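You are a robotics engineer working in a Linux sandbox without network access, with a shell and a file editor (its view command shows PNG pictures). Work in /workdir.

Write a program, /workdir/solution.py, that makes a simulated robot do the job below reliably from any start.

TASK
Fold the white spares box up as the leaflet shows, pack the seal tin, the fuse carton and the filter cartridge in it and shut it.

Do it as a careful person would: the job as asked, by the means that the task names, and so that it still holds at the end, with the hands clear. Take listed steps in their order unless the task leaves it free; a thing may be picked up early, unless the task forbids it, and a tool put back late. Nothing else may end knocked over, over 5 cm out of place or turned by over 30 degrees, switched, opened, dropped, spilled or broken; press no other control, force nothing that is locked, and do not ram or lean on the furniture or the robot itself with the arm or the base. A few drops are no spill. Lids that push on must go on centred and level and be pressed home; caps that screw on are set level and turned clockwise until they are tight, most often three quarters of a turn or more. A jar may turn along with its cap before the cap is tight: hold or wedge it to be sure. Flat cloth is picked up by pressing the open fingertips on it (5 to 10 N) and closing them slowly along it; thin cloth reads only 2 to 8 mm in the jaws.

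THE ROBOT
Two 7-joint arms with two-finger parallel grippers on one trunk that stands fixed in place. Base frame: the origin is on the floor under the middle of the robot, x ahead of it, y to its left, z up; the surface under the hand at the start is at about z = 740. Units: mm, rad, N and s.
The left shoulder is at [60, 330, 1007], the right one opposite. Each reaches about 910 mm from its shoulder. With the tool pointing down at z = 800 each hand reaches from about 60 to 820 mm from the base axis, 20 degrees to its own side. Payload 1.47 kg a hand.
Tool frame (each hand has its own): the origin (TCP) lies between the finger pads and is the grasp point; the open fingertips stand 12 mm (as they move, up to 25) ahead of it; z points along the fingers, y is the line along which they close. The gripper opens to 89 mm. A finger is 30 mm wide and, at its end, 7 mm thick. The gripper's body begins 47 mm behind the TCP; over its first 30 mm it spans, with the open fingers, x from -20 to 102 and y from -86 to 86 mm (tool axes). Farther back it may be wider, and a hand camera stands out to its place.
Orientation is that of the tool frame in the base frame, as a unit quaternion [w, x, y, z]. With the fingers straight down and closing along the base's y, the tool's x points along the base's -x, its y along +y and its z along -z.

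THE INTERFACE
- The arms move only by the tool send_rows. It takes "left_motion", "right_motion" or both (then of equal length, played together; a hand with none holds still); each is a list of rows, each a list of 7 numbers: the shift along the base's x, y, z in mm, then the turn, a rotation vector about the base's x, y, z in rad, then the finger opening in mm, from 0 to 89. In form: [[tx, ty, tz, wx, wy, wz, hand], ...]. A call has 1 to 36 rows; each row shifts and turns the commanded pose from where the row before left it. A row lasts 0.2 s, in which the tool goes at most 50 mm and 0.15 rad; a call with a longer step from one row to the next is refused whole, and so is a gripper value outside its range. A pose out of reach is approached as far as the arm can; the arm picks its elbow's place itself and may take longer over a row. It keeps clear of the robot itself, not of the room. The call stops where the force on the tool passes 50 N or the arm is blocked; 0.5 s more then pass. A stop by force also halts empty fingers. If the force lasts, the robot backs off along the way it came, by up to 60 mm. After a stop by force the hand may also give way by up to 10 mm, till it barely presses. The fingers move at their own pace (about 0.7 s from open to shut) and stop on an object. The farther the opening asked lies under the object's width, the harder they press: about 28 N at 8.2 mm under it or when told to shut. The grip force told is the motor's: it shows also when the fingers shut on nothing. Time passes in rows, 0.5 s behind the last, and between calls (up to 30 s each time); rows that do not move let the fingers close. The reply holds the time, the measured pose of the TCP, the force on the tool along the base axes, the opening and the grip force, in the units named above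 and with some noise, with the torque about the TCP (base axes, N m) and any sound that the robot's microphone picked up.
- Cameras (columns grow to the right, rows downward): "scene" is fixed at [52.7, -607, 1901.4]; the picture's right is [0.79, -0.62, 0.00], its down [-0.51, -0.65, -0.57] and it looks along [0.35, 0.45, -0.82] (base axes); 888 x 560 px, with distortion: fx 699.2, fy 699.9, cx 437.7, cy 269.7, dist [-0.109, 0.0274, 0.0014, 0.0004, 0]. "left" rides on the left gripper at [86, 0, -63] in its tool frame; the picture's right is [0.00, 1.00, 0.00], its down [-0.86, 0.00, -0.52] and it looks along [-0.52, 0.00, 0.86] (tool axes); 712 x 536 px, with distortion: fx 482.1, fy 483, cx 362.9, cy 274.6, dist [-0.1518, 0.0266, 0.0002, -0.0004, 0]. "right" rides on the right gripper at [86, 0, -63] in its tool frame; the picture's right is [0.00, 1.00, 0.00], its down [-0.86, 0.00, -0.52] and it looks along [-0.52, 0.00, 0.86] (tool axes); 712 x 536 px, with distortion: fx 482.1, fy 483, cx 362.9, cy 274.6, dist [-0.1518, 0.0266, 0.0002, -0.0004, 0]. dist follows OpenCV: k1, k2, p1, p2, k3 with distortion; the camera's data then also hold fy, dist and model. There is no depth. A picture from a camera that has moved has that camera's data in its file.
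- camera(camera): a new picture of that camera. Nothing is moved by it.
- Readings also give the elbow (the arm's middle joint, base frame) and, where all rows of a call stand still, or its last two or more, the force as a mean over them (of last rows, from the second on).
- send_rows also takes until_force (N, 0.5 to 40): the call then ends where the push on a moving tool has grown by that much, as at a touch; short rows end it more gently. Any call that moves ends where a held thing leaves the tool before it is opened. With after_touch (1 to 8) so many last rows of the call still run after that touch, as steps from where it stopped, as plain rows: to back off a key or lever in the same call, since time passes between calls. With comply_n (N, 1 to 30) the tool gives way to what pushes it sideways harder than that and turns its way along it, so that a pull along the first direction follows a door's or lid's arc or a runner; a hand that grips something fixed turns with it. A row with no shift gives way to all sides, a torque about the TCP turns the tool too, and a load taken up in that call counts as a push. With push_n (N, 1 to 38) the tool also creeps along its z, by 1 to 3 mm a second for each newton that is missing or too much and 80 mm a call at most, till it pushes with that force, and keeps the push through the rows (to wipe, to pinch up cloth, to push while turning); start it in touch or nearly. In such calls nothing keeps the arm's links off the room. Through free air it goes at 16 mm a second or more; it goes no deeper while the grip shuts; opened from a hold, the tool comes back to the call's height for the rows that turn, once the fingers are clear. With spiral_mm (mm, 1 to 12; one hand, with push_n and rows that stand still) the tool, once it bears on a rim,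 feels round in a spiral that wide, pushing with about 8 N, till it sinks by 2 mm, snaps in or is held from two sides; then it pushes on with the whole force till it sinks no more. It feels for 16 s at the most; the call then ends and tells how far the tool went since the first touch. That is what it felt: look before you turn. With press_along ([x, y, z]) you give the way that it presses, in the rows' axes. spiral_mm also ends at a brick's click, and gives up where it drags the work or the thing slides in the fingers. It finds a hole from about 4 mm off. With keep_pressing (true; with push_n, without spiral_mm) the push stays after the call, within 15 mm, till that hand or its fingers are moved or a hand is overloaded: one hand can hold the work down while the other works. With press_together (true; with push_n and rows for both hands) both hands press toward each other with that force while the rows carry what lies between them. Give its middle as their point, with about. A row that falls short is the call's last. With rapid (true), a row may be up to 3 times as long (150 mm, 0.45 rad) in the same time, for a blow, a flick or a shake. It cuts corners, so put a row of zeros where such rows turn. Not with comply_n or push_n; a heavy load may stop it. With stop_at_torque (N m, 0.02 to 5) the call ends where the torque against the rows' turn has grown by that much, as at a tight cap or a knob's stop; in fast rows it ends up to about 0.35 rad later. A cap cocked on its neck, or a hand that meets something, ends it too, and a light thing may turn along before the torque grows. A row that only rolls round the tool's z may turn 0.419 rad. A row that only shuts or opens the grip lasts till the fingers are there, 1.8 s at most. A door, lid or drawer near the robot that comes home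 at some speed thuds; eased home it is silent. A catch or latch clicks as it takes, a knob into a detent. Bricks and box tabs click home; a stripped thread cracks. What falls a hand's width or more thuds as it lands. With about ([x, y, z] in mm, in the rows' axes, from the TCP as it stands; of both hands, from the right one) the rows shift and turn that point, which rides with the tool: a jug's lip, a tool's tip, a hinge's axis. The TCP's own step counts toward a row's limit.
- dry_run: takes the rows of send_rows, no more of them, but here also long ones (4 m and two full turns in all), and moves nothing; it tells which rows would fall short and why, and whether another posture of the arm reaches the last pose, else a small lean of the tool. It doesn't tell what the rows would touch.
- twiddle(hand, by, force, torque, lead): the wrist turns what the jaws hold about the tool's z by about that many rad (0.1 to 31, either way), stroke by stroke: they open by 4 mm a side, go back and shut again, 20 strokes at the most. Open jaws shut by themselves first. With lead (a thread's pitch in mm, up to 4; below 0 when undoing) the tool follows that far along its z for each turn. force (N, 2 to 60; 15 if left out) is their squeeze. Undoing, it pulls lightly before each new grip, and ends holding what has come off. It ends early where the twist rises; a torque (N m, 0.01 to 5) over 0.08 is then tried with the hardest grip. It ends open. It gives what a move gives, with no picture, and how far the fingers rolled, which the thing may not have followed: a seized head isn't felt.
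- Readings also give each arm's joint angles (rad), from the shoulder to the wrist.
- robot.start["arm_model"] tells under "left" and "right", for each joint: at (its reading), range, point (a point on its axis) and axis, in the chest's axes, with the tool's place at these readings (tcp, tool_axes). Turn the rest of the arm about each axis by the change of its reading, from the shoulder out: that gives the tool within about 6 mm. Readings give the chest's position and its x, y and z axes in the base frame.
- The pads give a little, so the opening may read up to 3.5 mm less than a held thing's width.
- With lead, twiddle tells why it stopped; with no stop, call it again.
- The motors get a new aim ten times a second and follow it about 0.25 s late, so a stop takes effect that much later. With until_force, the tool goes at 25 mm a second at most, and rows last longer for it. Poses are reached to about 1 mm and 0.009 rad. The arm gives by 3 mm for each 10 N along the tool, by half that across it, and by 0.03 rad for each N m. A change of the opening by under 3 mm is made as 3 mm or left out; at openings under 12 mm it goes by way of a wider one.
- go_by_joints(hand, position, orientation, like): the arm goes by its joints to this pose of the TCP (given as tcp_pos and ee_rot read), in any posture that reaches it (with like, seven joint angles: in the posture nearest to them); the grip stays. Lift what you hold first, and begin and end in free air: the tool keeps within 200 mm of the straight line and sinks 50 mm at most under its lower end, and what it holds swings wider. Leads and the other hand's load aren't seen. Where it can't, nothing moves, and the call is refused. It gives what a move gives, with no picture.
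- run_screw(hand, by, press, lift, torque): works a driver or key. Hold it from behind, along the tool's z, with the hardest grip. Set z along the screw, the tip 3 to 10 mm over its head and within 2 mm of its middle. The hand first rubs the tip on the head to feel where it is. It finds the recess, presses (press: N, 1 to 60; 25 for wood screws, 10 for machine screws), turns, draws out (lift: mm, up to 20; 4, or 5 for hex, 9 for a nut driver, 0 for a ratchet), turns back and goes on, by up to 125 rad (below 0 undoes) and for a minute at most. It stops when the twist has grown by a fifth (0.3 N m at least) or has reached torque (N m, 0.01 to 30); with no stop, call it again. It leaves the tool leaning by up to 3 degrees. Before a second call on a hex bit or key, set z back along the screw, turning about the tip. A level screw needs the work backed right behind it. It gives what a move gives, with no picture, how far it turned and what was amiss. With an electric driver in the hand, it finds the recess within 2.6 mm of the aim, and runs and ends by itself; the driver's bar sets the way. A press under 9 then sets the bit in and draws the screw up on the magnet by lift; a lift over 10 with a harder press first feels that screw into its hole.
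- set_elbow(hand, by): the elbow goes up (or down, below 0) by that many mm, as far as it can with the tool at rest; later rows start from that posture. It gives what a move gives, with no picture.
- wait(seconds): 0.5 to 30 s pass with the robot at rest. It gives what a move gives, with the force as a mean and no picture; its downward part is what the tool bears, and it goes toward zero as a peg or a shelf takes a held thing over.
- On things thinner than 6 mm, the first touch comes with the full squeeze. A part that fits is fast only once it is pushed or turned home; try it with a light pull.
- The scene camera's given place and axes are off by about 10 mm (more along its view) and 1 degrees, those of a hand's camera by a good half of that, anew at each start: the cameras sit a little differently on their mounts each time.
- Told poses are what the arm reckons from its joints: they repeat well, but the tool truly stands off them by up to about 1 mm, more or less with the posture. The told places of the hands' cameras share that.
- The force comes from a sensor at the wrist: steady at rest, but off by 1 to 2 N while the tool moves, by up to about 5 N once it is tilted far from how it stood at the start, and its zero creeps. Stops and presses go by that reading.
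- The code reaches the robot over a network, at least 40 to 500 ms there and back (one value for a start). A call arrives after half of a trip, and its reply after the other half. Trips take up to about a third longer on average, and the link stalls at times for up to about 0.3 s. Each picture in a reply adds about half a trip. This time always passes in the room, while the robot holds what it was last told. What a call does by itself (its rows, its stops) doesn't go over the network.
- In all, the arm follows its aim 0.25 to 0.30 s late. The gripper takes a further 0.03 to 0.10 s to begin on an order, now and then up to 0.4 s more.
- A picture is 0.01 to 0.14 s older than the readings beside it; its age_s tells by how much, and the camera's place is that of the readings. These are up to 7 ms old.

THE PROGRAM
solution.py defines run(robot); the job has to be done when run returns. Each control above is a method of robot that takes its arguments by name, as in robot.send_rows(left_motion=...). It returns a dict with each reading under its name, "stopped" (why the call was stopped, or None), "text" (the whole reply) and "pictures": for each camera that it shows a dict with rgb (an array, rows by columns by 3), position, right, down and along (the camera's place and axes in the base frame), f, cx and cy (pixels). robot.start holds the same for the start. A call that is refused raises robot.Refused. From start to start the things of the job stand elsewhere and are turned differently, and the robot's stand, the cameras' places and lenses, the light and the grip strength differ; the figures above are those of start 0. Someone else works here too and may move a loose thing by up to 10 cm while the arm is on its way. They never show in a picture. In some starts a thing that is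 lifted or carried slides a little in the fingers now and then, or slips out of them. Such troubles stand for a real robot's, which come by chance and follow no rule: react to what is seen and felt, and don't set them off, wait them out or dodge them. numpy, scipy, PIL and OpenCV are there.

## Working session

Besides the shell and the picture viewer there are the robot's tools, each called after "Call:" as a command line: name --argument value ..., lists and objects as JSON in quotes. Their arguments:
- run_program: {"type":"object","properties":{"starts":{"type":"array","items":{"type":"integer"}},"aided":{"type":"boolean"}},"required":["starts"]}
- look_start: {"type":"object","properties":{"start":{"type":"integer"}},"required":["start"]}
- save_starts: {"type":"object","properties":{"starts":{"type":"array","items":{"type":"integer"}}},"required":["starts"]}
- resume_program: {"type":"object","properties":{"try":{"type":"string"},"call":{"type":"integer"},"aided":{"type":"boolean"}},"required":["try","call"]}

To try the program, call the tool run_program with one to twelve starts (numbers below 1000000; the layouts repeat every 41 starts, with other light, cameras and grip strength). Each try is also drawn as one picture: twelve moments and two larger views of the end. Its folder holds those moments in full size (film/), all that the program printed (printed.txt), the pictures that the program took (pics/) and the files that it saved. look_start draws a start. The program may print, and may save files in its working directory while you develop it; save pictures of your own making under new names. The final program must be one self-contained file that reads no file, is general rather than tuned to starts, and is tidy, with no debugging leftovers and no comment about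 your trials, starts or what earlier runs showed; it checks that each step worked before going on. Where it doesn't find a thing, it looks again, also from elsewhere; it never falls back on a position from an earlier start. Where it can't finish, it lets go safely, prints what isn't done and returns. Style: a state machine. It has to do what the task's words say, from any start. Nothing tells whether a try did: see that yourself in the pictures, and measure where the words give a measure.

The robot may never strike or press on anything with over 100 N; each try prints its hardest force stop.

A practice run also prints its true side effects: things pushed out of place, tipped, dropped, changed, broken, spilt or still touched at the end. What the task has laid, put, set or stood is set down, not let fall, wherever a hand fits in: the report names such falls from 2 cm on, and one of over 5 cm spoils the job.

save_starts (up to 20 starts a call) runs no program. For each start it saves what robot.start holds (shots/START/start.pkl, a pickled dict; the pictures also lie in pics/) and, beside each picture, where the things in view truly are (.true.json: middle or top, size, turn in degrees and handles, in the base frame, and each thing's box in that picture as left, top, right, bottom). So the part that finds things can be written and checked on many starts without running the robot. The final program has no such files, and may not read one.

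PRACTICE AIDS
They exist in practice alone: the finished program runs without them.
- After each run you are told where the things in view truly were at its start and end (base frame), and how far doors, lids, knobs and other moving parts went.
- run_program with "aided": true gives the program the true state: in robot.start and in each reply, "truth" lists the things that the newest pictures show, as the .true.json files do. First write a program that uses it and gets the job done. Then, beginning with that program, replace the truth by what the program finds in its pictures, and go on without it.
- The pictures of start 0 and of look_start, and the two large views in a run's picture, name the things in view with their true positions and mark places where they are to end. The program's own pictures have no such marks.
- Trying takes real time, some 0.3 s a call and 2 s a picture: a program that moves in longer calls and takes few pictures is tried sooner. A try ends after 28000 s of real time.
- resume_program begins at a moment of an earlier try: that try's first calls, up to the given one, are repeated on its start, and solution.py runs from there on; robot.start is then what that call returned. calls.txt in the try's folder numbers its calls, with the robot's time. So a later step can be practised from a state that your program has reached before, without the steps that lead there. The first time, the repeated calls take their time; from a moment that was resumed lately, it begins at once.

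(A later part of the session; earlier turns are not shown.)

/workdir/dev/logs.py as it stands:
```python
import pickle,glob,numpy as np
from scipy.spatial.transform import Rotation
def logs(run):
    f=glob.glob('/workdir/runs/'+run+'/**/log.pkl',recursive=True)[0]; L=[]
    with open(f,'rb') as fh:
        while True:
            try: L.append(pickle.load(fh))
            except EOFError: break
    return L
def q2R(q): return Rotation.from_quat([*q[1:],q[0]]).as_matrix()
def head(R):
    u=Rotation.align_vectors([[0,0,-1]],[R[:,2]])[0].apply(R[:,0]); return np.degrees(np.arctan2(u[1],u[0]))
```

```bash
cd /workdir && python dev/log.py 094_start339 187 194 both | cut -c1-220; python dev/log.py 094_start702 204 211 both | cut -c1-220; python dev/log.py 094_start702 227 234 both | cut -c1-220
```

```text
188 t389 roll_front.hold_sides |l 68,1,59 f=-0,-0,1 w88.9 |r -180,-26,103 f=-0,-0,1 w59.3   | 
189 t400 roll_front.hold_sides |l 69,1,51 f=0,0,3 w67.3 |r -180,-26,103 f=-0,-0,1 w59.3   | FW=50 LBE=84 LS=82 RBE=83 RS=83
190 t402 hold_sides.press |l 69,0,43 f=-0,-0,5 w68.8 |r -180,-26,103 f=0,-1,1 w59.3   | FW=49 LFE=88 LS=91 RFE=88 RS=91
191 t405 roll_front.roll_inner_wall |l 70,-1,33 f=0,0,7 w72.6 |r -159,-24,51 f=-0,-0,1 w59.3   | LBE=85 LS=92 RS=92
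192 t409 roll_front.roll_inner_wall |l 70,-1,31 f=0,-0,8 w71.4 |r -50,-25,53 f=-2,-0,1 w62.7   | FW=75 IW=66 LBE=87 LFE=89 RBE=84 RFE=89
193 t412 roll_front.roll_inner_wall |l 70,-0,30 f=-0,-0,7 w71.4 |r -52,-23,24 f=-2,1,4 w52.4   | BW=1 FW=65 IW=105 LBE=102 RBE=97 WT=15 @499,43,-2 TILT1
194 t416 roll_front.roll_inner_wall |l 68,0,27 f=-1,-1,4 w71.4 |r -54,-23,21 f=6,2,11 w53.2   | FW=67 IW=102 LBE=104 RBE=104 WT=18 @496,32,-2
205 t401 roll_front.hold_sides |l 66,-0,58 f=0,-0,0 w87.5 |r -181,-26,104 f=0,0,0 w61.2   | 
206 t413 roll_front.hold_sides |l 67,-0,49 f=1,-1,2 w68.0 |r -181,-26,104 f=0,0,0 w61.2   | FW=47 LFE=82 LS=85 RBE=87 RFE=80 RS=83
207 t414 hold_sides.press |l 67,0,42 f=0,1,6 w69.5 |r -181,-26,104 f=0,-0,-0 w61.2   | LBE=84 LFE=88 LS=92 RBE=86 RS=90
208 t417 roll_front.roll_inner_wall |l 68,-1,29 f=1,-0,8 w72.4 |r -159,-25,53 f=-0,0,0 w61.2   | LBE=87 RBE=87 RFE=88 RS=92
209 t421 roll_front.roll_inner_wall |l 68,1,27 f=1,1,5 w72.0 |r -49,-25,54 f=-2,-0,1 w61.6   | FW=81 LBE=88 LFE=89 RBE=88 RFE=89 RS=91
210 t424 roll_front.roll_inner_wall |l 67,-1,24 f=1,-0,1 w68.4 |r -50,-23,29 f=-0,-2,12 w52.6   | FW=67 IW=107 LBE=124 LFE=94 LS=91 RBE=118 RFE=99 WT=13 @498,51,-9
211 t427 roll_front.roll_inner_wall |l 67,-0,24 f=1,-0,1 w68.4 |r -52,-20,28 f=5,4,22 w52.9   | LBE=126 LFE=90 RBE=115 RFE=93 @497,47,-8 TILT1
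228 t458 roll_front.hold_sides |l 68,1,59 f=0,-0,0 w87.5 |r -180,-25,104 f=-0,0,0 w58.7   | 
229 t461 roll_front.hold_sides |l 68,1,50 f=0,1,2 w68.0 |r -181,-25,104 f=-0,-0,-0 w58.7   | FW=49 LS=85 RS=82
230 t463 hold_sides.press |l 69,0,43 f=1,1,6 w68.8 |r -181,-25,104 f=-0,0,0 w58.7   | LBE=84 LFE=88 LS=92 RBE=85 RS=88
231 t465 roll_front.roll_inner_wall |l 71,-1,31 f=0,0,8 w72.7 |r -159,-25,52 f=-0,0,-0 w58.7   | LBE=86 RBE=84 RFE=88 RS=92
232 t469 roll_front.roll_inner_wall |l 70,-0,29 f=0,0,7 w72.7 |r -50,-25,54 f=-2,0,0 w62.3   | FW=79 LFE=89 RBE=85 RFE=89
233 t472 roll_front.roll_inner_wall |l 68,1,26 f=-0,1,3 w72.0 |r -49,-24,26 f=3,-0,6 w52.9   | FW=61 IW=111 LBE=112 RBE=111 RFE=110 RS=91 WT=9 @501,46,-7
234 t475 roll_front.roll_inner_wall |l 68,-0,26 f=-1,-0,4 w71.6 |r -52,-20,27 f=7,6,20 w52.9   | FW=60 IW=110 LBE=115 RBE=114 RFE=98 RS=90 WT=10 @500,42,-7
```

```bash
cd /workdir && wc -l src/*.py && cat src/d_fold.py
```

```text
  328 src/a_base.py
  256 src/b_see.py
  133 src/c_room.py
  222 src/d_fold.py
   50 src/dbg.py
  187 src/e_lid.py
  526 src/f_job.py
 1702 total


# ---------------------------------------------------------------- folding the tray
# The blank lies with its lid away from the robot. One hand holds it down, the other one folds.

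MID = CARD / 2                          # height of the creases over the table
HAND_AT = {1: 'left', -1: 'right'}


class Flap(namedtuple('Flap', 'name hinge out length camera top lean push', defaults=[28, 10])):
    """A panel to fold: a point under its crease, the way out to its edge, and how the hand goes about it.

    That is: the side of the hand's camera, the angle to fold to, the greatest lean, and the push that lifts the edge.
    """

    def pad(self, out, z, lean, g, finger=1):
        """The tip of the outer (or, with -1, the inner) pad at this place beside the crease."""
        R = axes(leaning(self.out, lean), self.camera)
        return tip_at(self.hinge + self.out * out + Z * z, R, g, self.out * finger)

    def above(self, g=45):
        return self.pad(self.length + 10, 60, 5, g)


def over_hold(point, toward, lean, camera, g):
    return tip_at(point + Z * 25, axes(leaning(toward, lean), camera), g)


def hold(arms, hand, force):
    """Comes down from a pose of over_hold and keeps the card pressed."""
    arms.shift(hand, -Z * 13, step=12)
    arms.press(hand, force)


def bear_on(arms, hand, way, push, free):
    """Moves on along `way` until the finger pushes with about that force, and only lightly on the table."""
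    for _ in range(4):
        felt = arms.force(hand) - free
        missing = push + felt @ way
        if abs(missing) < 1.2 and felt[2] < 8:
            return
        arms.shift(hand, way * np.clip(missing / STIFFNESS, -4, 5) + Z * beyond(felt[2], 6) / 5, step=2)


def roll_up(arms, hand, flap):
    """Takes the pad, and by friction the edge that it bears on, up round the flap's crease."""
    start = tip_of(arms.aim[hand], flap.out) - flap.hinge
    radius, floor, g = start @ flap.out, start[2], arms.aim[hand].g
    arms.go(hand, *(flap.pad(radius * cos(t), floor + radius * sin(t), 5 + t / 4, g) for t in range(5, 51, 5)), step=6)


def lift_flap(arms, hand, flap):
    """Lays a pad against the edge of a flap that lies flat, and rolls it up; harder, if the edge slips off."""
    for push in flap.push + vec(0, 3, 5):
        arms.go(hand, flap.pad(flap.length + 10, 25, 5, 45), flap.pad(flap.length + 10, 4, 5, 45), step=12)
        free = arms.force(hand)
        arms.lower(hand, 7, tip_of(arms.pose(hand), flap.out)[2] - TABLE - 2, force=2, step=0.8)
        arms.floor[hand] = tip_of(arms.aim[hand], flap.out)[2] - TABLE
        down = moved(arms.aim[hand], -Z * 1.2 - flap.out)
        arms.go(hand, down, moved(down, -flap.out * (8 + push / STIFFNESS)), step=2.5)
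        bear_on(arms, hand, -flap.out, push, free)
        if (arms.force(hand) - free) @ flap.out < push / 2:
            raise Trouble('the finger found no edge to bear on')
        roll_up(arms, hand, flap)
        if (arms.force(hand) - free) @ flap.out > 3:
            return
    raise Trouble('the %s slips off the finger' % flap.name)


def fold_over(arms, hand, flap, g):
    """Lets a lifted flap sink back, gets under its edge and pushes it round."""
    r = flap.length

    def pushing(t):
        lean = min(np.interp(t, [40, 90, 150], [10, 18, 28]), flap.lean)
        under = np.interp(t, [20, 80, 110, 150], [11, 14, 13, 6])
        if t > 90 - lean:
            out, z = (r - under) * cos(t), (r - under) * sin(t)
        else:
            out, z = r * cos(t) - under * sin(lean), r * sin(t) - under * cos(lean)
        return flap.pad(out + MID * sin(t), max(3.5, MID + z - MID * cos(t)), lean, np.interp(t, [90, 130], [g, 14]))

    arms.go(hand, flap.pad(r * cos(50) + 10, r * sin(50) + 6, 15, g), flap.pad(r + 8, 30, 10, g),
            flap.pad(r + 6, 3.5, 10, g), step=14)
    arms.go(hand, *map(pushing, range(10, min(flap.top, 140) + 1, 10)), step=8)
    if flap.top > 140:
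        arms.go(hand, pushing(flap.top), step=2)


def let_rise(arms, hand, flap):
    """Lets go of a flap that was folded so far over that it springs back to about upright."""
    back = [(-22, -14, 25, 20), (2, -5, 20, 45), (22, 8, 20, 45)]
    arms.go(hand, *(flap.pad(out, flap.length + z, min(lean, flap.lean), g) for out, z, lean, g in back), step=12)


def side_wall(box, side):
    return Flap(HAND_AT[side] + ' side', box.at(0, side * 81.5), box.L * side, 49.5, box.A, 156)


def over_base(box, side):
    """Where the other hand holds while this side is worked on."""
    return over_hold(box.at(0, -side * 12), -box.L * side, 25, -box.L * side, 50)


def at_ear(box, side, end, along, inward, back=0):
    """The inner pad's tip beside an ear's crease, with the outer finger just outside the side wall."""
    out = box.L * side
    g = max(12, (inward + 7) / cos(22))
    point = box.at(end * (63 + along), side * (81.5 - inward), max(8, 3.5 + g * sin(22)))
    R = axes(leaning(out, 22), box.A)
    return tip_at(point - R[:, 2] * back, R, g, -out)


def over_ear(box, side, end):
    return at_ear(box, side, end, 56, -36, 65)


def fold_ear(arms, box, side, end):
    """Sweeps an ear round with the inner finger, while the outer one backs the side wall.

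    A back ear is folded farther: one that stands out over the back wall jams it.
    """
    sweep = [(56, -10), (54, 6), (47, 20), (37, 30), (22, 37), (0, 37), (-22, 31), (-38, 23)] + [(-38, 14)] * (end > 0)
    for path, step in (([(56, -36, 2)], 15), (sweep, 9), ([(-52, 26), (-78, 26), (-78, 26, 55)], 14)):
        arms.go(HAND_AT[side], *(at_ear(box, side, end, *p) for p in path), step=step)


def straighten(arms, box, side):
    """Pushes a side wall upright again, which its ears have levered outward."""
    path = [(30, 60), (24, 35), (0, 35), (20, 38), (24, 70)]
    arms.go(HAND_AT[side], *(side_wall(box, side).pad(*p, 20, 30) for p in path), step=15)


def inner_wall(box):
    return Flap('inner wall', box.at(-118, 0), -box.A, 52.5, box.L, 110, push=8)


def behind_front(box):
    """Where the left hand holds while the front wall is raised."""
    return over_hold(box.at(32, 0), box.A, 30, box.L, 0)


def raise_front_wall(arms, box, free):
    """Goes on from the creased inner wall: bears on its fold, and takes the front wall up by it."""
    wall = Flap('front wall', box.at(-66.5, 0), -box.A, 58, box.L, 90)
    arms.go('right', wall.pad(63, 34, 8, 65), wall.pad(63, 5, 5, 65), step=9)
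    arms.go('right', wall.pad(63, arms.floor['right'] - 0.9, 5, 65), step=2)
    arms.shift('right', box.A * 9, step=2.5)
    bear_on(arms, 'right', box.A, 9, free)
    roll_up(arms, 'right', wall)
    fold_over(arms, 'right', wall, 65)
    arms.go('right', wall.pad(45, 45, 20, 65), wall.pad(60, 100, 20, 65), step=15)


def on_back_ears(box, z, g):
    return tip_at(box.at(68, 0, z), axes(leaning(box.A, 15), box.A), g)


def hold_sides(arms, box):
    """Presses both back ears down, which stands the sides upright and levels the front ears."""
    arms.go('left', on_back_ears(box, 60, 89), step=12)
    arms.go('left', on_back_ears(box, 55, 86), on_back_ears(box, 49.5, 70), step=1.5)
    arms.press('left', 13)


def rolling(box, out, z, lean, g, aside=0):
    """The right hand's inner pad at the front wall. Leaning `aside`, it leaves room for the left hand."""
    R = turn(box.A, aside) @ axes(leaning(-box.A, lean), box.L)
    return tip_at(box.at(-66.5 - out, -25, z + 15 * sin(aside)), R, g, box.A)


def before_front(box):
    return rolling(box, 85, 112, 15, 60)


def roll_inner_wall(arms, box):
    """Rolls the inner wall over the ears with one finger, while the other one backs the front wall."""
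    def round_crease(t, r):
        out, z = -8 - r * cos(t) - MID * sin(t), 53 - r * sin(t) + MID * cos(t)
        lean = np.interp(t, [0, 30, 65], [30, 22, 0])
        return rolling(box, out, z, lean, (2.5 - out) / cos(lean))

    arms.go('right', rolling(box, 85, 58, 15, 60), rolling(box, 66, 64, 25, 60), step=15)
    arms.go('right', *(rolling(box, *p, 28, 62) for p in [(48, 74), (24, 78), (0, 78), (-25, 75), (-44, 68)]), step=7)
    arms.go('right', *(round_crease(t, 36 + t / 20) for t in range(-10, 61, 10)), step=5)
    squeeze = [(-31, 19, 34, 0), (-33, 13, 36, 10), (-35, 6, 38, 22),
               (-27, 6, 30, 22), (-20, 6, 22, 22), (-4, 6, 0, 22)]
    arms.go('right', *(rolling(box, out, z, 0, g, aside) for out, z, g, aside in squeeze), step=3, rest=2)
    if arms.width('right') > 21:
        raise Trouble('the inner wall did not come down')


def on_wall_top(box, z, aside=0):
    return tip_at(box.at(-62, 52 + aside, z + 15 * sin(40)), axes(leaning(box.L, 40), box.L), 0)


def press_tabs(arms, box):
    """The left hand presses the front wall's top, while the right one lets the tabs find their slots."""
    arms.release('left')
    arms.go('left', on_back_ears(box, 90, 89), step=20)
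    arms.go('left', moved(on_wall_top(box, 105, 50), box.A * 70), on_wall_top(box, 80, 15), on_wall_top(box, 60))
    for force in (27, 36):
        arms.press('left', force)
        for g in (0, 17):
            arms.shift('right', 0 * Z, g, rest=3)
        if 'click' in arms.heard:
            break
    arms.go('right', rolling(box, -19, 10, 0, 32, 22), rolling(box, -19, 70, 0, 32, 22), step=15)
    arms.release('left')


def fold_poses(box):
    """The poses in folding that take the longest and the shortest reach."""
    for side in (1, -1):
        yield HAND_AT[side], over_ear(box, side, 1)
        yield HAND_AT[side], at_ear(box, side, 1, 47, 20)
        yield HAND_AT[side], at_ear(box, side, -1, 56, -36)
        yield HAND_AT[-side], over_base(box, side)
    yield 'left', behind_front(box)
    yield 'left', on_back_ears(box, 80, 89)
    yield 'right', rolling(box, -35, 6, 0, 38)
    yield 'right', over_spare(box.at(34, 0), box.deg, 56, 70)
```

```bash
cd /workdir && cat src/a_base.py
```

```text
"""Folds the white spares box, packs the three spares into it and shuts it."""
import re
from collections import Counter, namedtuple
from contextlib import suppress
from functools import partial
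from itertools import groupby, permutations, product, takewhile

import cv2
import numpy as np
from scipy.ndimage import distance_transform_edt, gaussian_filter1d
from scipy.optimize import least_squares
from scipy.spatial import cKDTree
from scipy.spatial.transform import Rotation

# ---------------------------------------------------------------- geometry

X, Y, Z = np.eye(3)
TABLE = 740.0
HANDS = ('left', 'right')
OUTWARD = {'left': 1, 'right': -1}
SHOULDER = {hand: np.array([60, 330 * OUTWARD[hand], 1007]) for hand in HANDS}
STIFFNESS = 1.6                         # N/mm, of a fingertip in contact

Pose = namedtuple('Pose', 'p R g')      # TCP, tool axes, finger opening


class Trouble(Exception):
    """A step did not work."""


class OutOfReach(Trouble):
    """A hand fell short of its way."""


def vec(*v):
    return np.array(v, float)


def unit(v):
    v = np.asarray(v, float)
    return v / np.linalg.norm(v)


def sin(deg):
    return np.sin(np.radians(deg))


def cos(deg):
    return np.cos(np.radians(deg))


def wrap(deg):
    return (deg + 180) % 360 - 180


def beyond(value, limit):
    return np.maximum(value - limit, 0)


def turn(axis, deg):
    return Rotation.from_rotvec(unit(axis) * np.radians(deg)).as_matrix()


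def axes(z, x):
    """Axes with the given z, and x as near to the given one as can be."""
    z = unit(z)
    x = unit(x - z * (x @ z))
    return np.column_stack([x, np.cross(z, x), z])


def leaning(toward, deg):
    """Finger direction of a hand whose wrist leans over that way."""
    return -toward * sin(deg) - Z * cos(deg)


def tip_ahead(g):
    """How far the fingertips stand ahead of the TCP at this opening."""
    return float(np.interp(g, [0, 10, 30, 50, 70, 89], [24.6, 25, 24.9, 22.8, 19, 12.1]))


def tip_of(pose, finger=None):
    """Point between the fingertips, or the pad's tip of the finger on the side `finger`."""
    across = 0 if finger is None else np.sign(pose.R[:, 1] @ finger) * pose.g / 2
    return pose.p + pose.R @ vec(0, across, tip_ahead(pose.g))


def tip_at(point, R, g, finger=None):
    """The pose that brings tip_of to this point."""
    return Pose(point - tip_of(Pose(np.zeros(3), R, g), finger), R, g)


def moved(pose, by, g=None):
    return Pose(pose.p + by, pose.R, pose.g if g is None else g)


def stretch(hand, pose):
    """Distance from shoulder to wrist that a pose takes; the arm spans from 170 to 649 mm."""
    arm = pose.p - 247 * pose.R[:, 2] - SHOULDER[hand]
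    along = arm @ pose.R[:, 2]
    return np.hypot(along, np.sqrt(np.sum(arm * arm, axis=-1) - along ** 2) - 76)


def hand_balls(pose):
    """Middles and radii of balls that cover a hand, its camera and its wrist."""
    finger = [(pose.g / 2 + 4, 8, 16), (pose.g / 2 + 8, -18, 18), (pose.g / 2.7 + 38, -50, 18), (25, -68, 32)]
    balls = np.array([*((0, side * y, z, radius) for side in (1, -1) for y, z, radius in finger),
                      *((0, 0, z, 46) for z in range(-100, -290, -45)),
                      (-44, 0, -97, 28), (60, 0, -103, 18), (89, 0, -80, 28)])
    return pose.p + balls[:, :3] @ pose.R.T, balls[:, 3]


def clearance(one, other):
    (p, r), (q, s) = hand_balls(one), hand_balls(other)
    return np.min(np.linalg.norm(p[:, None] - q, axis=-1) - r[:, None] - s)


class Place:
    """Where a thing lies. For the box: the middle of its base, A toward the lid, L to the left of that."""

    def __init__(self, x, y, deg):
        self.o, self.deg = vec(x, y, TABLE), deg
        self.R = turn(Z, deg)
        self.A, self.L = self.R[:, 0], self.R[:, 1]

    def at(self, a, l, z=0):
        return self.o + self.R @ vec(a, l, z)

    def world(self, points):
        return self.o + points @ self.R.T

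    def local(self, points):
        return (points - self.o) @ self.R


# ---------------------------------------------------------------- arms

class Arms:
    """Moves the hands along lists of poses and keeps what they were last told."""

    def __init__(self, robot):
        self.robot = robot
        self.read = dict(robot.start)
        self.aim, self.strain, self.floor, self.heard = {}, {}, {}, ''
        for hand in HANDS:
            self.aim[hand] = self.pose(hand)._replace(g=min(89.0, self.width(hand)))

    def pose(self, hand):
        w, x, y, z = self.read[hand + '_ee_rot']
        return Pose(vec(*self.read[hand + '_tcp_pos']), Rotation.from_quat([x, y, z, w]).as_matrix(),
                    self.width(hand))

    def width(self, hand):
        return self.read[hand + '_width']

    def force(self, hand):
        return vec(*self.read[hand + '_wrist_force'])

    def sync(self, hand):
        self.aim[hand] = self.pose(hand)._replace(g=self.aim[hand].g)

    def note(self, reply):
        self.read.update(reply)
        self.heard += str(reply.get('heard', ''))
        for hand in HANDS:
            if any(key.startswith(hand + ' hand out of reach') for key in reply):
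                raise OutOfReach('the %s hand cannot reach there' % hand)
        return reply

    def wait(self, seconds):
        self.note(self.robot.wait(seconds=seconds))

    def settle(self, hand, pose, like=(0.2, -0.5, 0.0, 2.2, -0.1, 0.9, 0.3)):
        """Goes to the pose in a posture like that: as a rule, elbow up and wrist in the middle of its range."""
        orientation = np.roll(Rotation.from_matrix(pose.R).as_quat(), 1).tolist()
        self.note(self.robot.go_by_joints(hand=hand, position=pose.p.tolist(), orientation=orientation, like=[*like]))
        self.sync(hand)

    def _stations(self, paths, step, swing):
        """The poses after each row, with equally many for both hands."""
        legs = max(len(path) for path in paths.values())
        paths = {h: [self.aim[h], *path] + [path[-1]] * (legs - len(path)) for h, path in paths.items()}
        out = {h: [] for h in paths}
        for i in range(legs):
            spin = {h: Rotation.from_matrix(p[i + 1].R @ p[i].R.T).as_rotvec() for h, p in paths.items()}
            rows = max(max(np.linalg.norm(p[i + 1].p - p[i].p) / step, np.linalg.norm(spin[h]) / swing)
                       for h, p in paths.items())
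            rows = max(1, int(np.ceil(rows - 1e-6)))
            for h, p in paths.items():
                a, b = p[i], p[i + 1]
                for t in np.arange(1, rows + 1) / rows:
                    R = Rotation.from_rotvec(spin[h] * t).as_matrix() @ a.R
                    out[h].append(Pose(a.p + (b.p - a.p) * t, R, a.g + (b.g - a.g) * t))
        return out

    @staticmethod
    def _rows(start, stations):
        return [[float(v) for v in (*(b.p - a.p), *Rotation.from_matrix(b.R @ a.R.T).as_rotvec(), b.g)]
                for a, b in zip([start, *stations], stations)]

    def send(self, paths, step=40, swing=0.14, rest=0, **options):
        """Plays the paths ({hand: poses}); gives the reason of a stop and what was left undone."""
        todo = self._stations(paths, step, swing)
        todo = {h: s + s[-1:] * rest for h, s in todo.items()}
        while any(todo.values()):
            rows = {h + '_motion': self._rows(self.aim[h], s[:36]) for h, s in todo.items()}
            why = self.note(self.robot.send_rows(**rows, **options))['stopped']
            if why:
                row = re.search(r'row (\d+)', why)
                done = int(row.group(1)) - 1 if row else 0
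                for h, s in todo.items():
                    self.aim[h] = s[min(done, len(s) - 1)]
                    if "on the row's line" in why:
                        way = s[-1].p - s[0].p
                        way = way / max(np.linalg.norm(way), 1e-6)
                        self.aim[h] = moved(self.aim[h], way * ((self.pose(h).p - self.aim[h].p) @ way))
                    else:
                        self.sync(h)
                return why, {h: s[done:] for h, s in todo.items()}
            for h, s in todo.items():
                self.aim[h] = s[:36][-1]
            todo = {h: s[36:] for h, s in todo.items()}
        return None, todo

    def follow(self, paths, **options):
        """Plays the paths to their end; a flap that slips off the fingers is no reason to stop."""
        for _ in range(6):
            why, paths = self.send(paths, **options)
            if why is None:
                return
            if 'left the tool' not in why:
                break
        raise Trouble('the arm was stopped ' + why)

    def go(self, hand, *path, **options):
        self.follow({hand: list(path)}, **options)

    def shift(self, hand, by, g=None, **options):
        self.go(hand, moved(self.aim[hand], by, g), **options)

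    def lower(self, hand, depth, sure, force, step):
        """Creeps down until something is felt, and gives the depth reached. Above `sure` it tries again, harder."""
        top, goal = self.pose(hand).p[2], moved(self.aim[hand], -Z * depth)
        for limit in (force, 2 * force):
            if top - self.pose(hand).p[2] < sure:
                self.send({hand: [goal]}, step=step, until_force=limit)
        return top - self.pose(hand).p[2]

    def press(self, hand, force):
        """Presses straight down, eases off what that drags sideways, and keeps on pressing until this hand is moved."""
        free, ease = self.force(hand), np.zeros(3)
        self.strain[hand] = -Z * force / STIFFNESS
        for rows, may_ease in ((4, True), (3, True), (3, False), (3, False)):
            stopped = self.note(self.robot.send_rows(
                **{hand + '_motion': [[*(ease / rows).tolist(), 0, 0, 0, float(self.aim[hand].g)]] * rows},
                push_n=force, keep_pressing=True, press_along=[0.0, 0.0, -1.0]))['stopped']
            self.sync(hand)
            self.strain[hand] += ease
            felt = self.force(hand) - free
            ease = felt * vec(1, 1, 0) / STIFFNESS * (may_ease and np.hypot(*felt[:2]) > 2)
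            if not stopped and not ease.any():
                return
        raise Trouble('the %s hand finds no hold' % hand)

    def release(self, *hands, aside=0):
        """Takes presses back the way they were built up, so that nothing is dragged along."""
        paths = {h: [moved(self.aim[h], Z * 8 + aside - self.strain.pop(h))] for h in hands if h in self.strain}
        if paths:
            self.follow(paths, step=12)
        for hand in paths:
            self.sync(hand)

    @staticmethod
    def heading(hand, R):
        """Which way the camera side points, counted without a jump over the wrist's whole range."""
        upright = Rotation.align_vectors([-Z], [R[:, 2]])[0].apply(R[:, 0])
        shift = 25 * OUTWARD[hand]
        return wrap(np.degrees(np.arctan2(upright[1], upright[0])) + shift) - shift

    def route(self, hand, goal, over, wide):
        """Up to the height `over`, across in a bow that is so wide, and down to the goal."""
        start = self.aim[hand]
        a, b = (moved(p, Z * max(0, TABLE + over - tip_of(p)[2])) for p in (start, goal))
        first, last = self.heading(hand, a.R), self.heading(hand, b.R)
        path = [a]
        for t in (0.25, 0.5, 0.75):
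            z = unit(a.R[:, 2] * (1 - t) + b.R[:, 2] * t)
            level = axes(-Z, turn(Z, first + (last - first) * t) @ X)
            R = Rotation.align_vectors([z], [-Z])[0].as_matrix() @ level
            bow = vec(0, OUTWARD[hand], 0.5) * wide
            path.append(Pose(a.p + (b.p - a.p) * t + bow, R, a.g + (b.g - a.g) * t))
        return path + [b, goal]

    def risk(self, plan):
        """A cost that grows as the hands come near each other in these moves."""
        now, cost = dict(self.aim), 0
        for paths in plan:
            for poses in zip(*self._stations(paths, 30, 0.15).values()):
                now.update(zip(paths, poses))
                cost += beyond(22, clearance(*now.values())) ** 2
        return cost

    def travel(self, goals, over=90):
        """Takes the hands ({hand: pose}) through free air: together or in turn, whichever keeps them apart."""
        self.release(*goals)
        turns = [[list(goals)], *([[hand] for hand in order] for order in permutations(goals) if len(goals) > 1)]
        ways = list(product(turns, (0, 100)))
        while True:
            plans = [[{h: self.route(h, goals[h], over, wide) for h in hands} for hands in order]
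                     for order, wide in ways]
            best = np.argmin([self.risk(plan) + 50 * rank for rank, plan in enumerate(plans)])
            try:
                for paths in plans[best]:
                    self.follow(paths, step=48, swing=0.145)
                return
            except OutOfReach:
                del ways[best]
                if len(ways) < len(turns):
                    raise
            finally:
                for hand in goals:
                    self.sync(hand)

    def reach_round(self, goals):
        """Travels with the left elbow swung outward, so that the right wrist finds room beside that forearm."""
        high = moved(goals['left'], Z * 100)
        self.travel({**goals, 'left': high}, over=120)
        self.settle('left', high, (-0.2, 0.6, 0.7, 1.7, -0.4, 1.2, self.read['left_joint angles'][6]))
        self.go('left', goals['left'], step=25)
```

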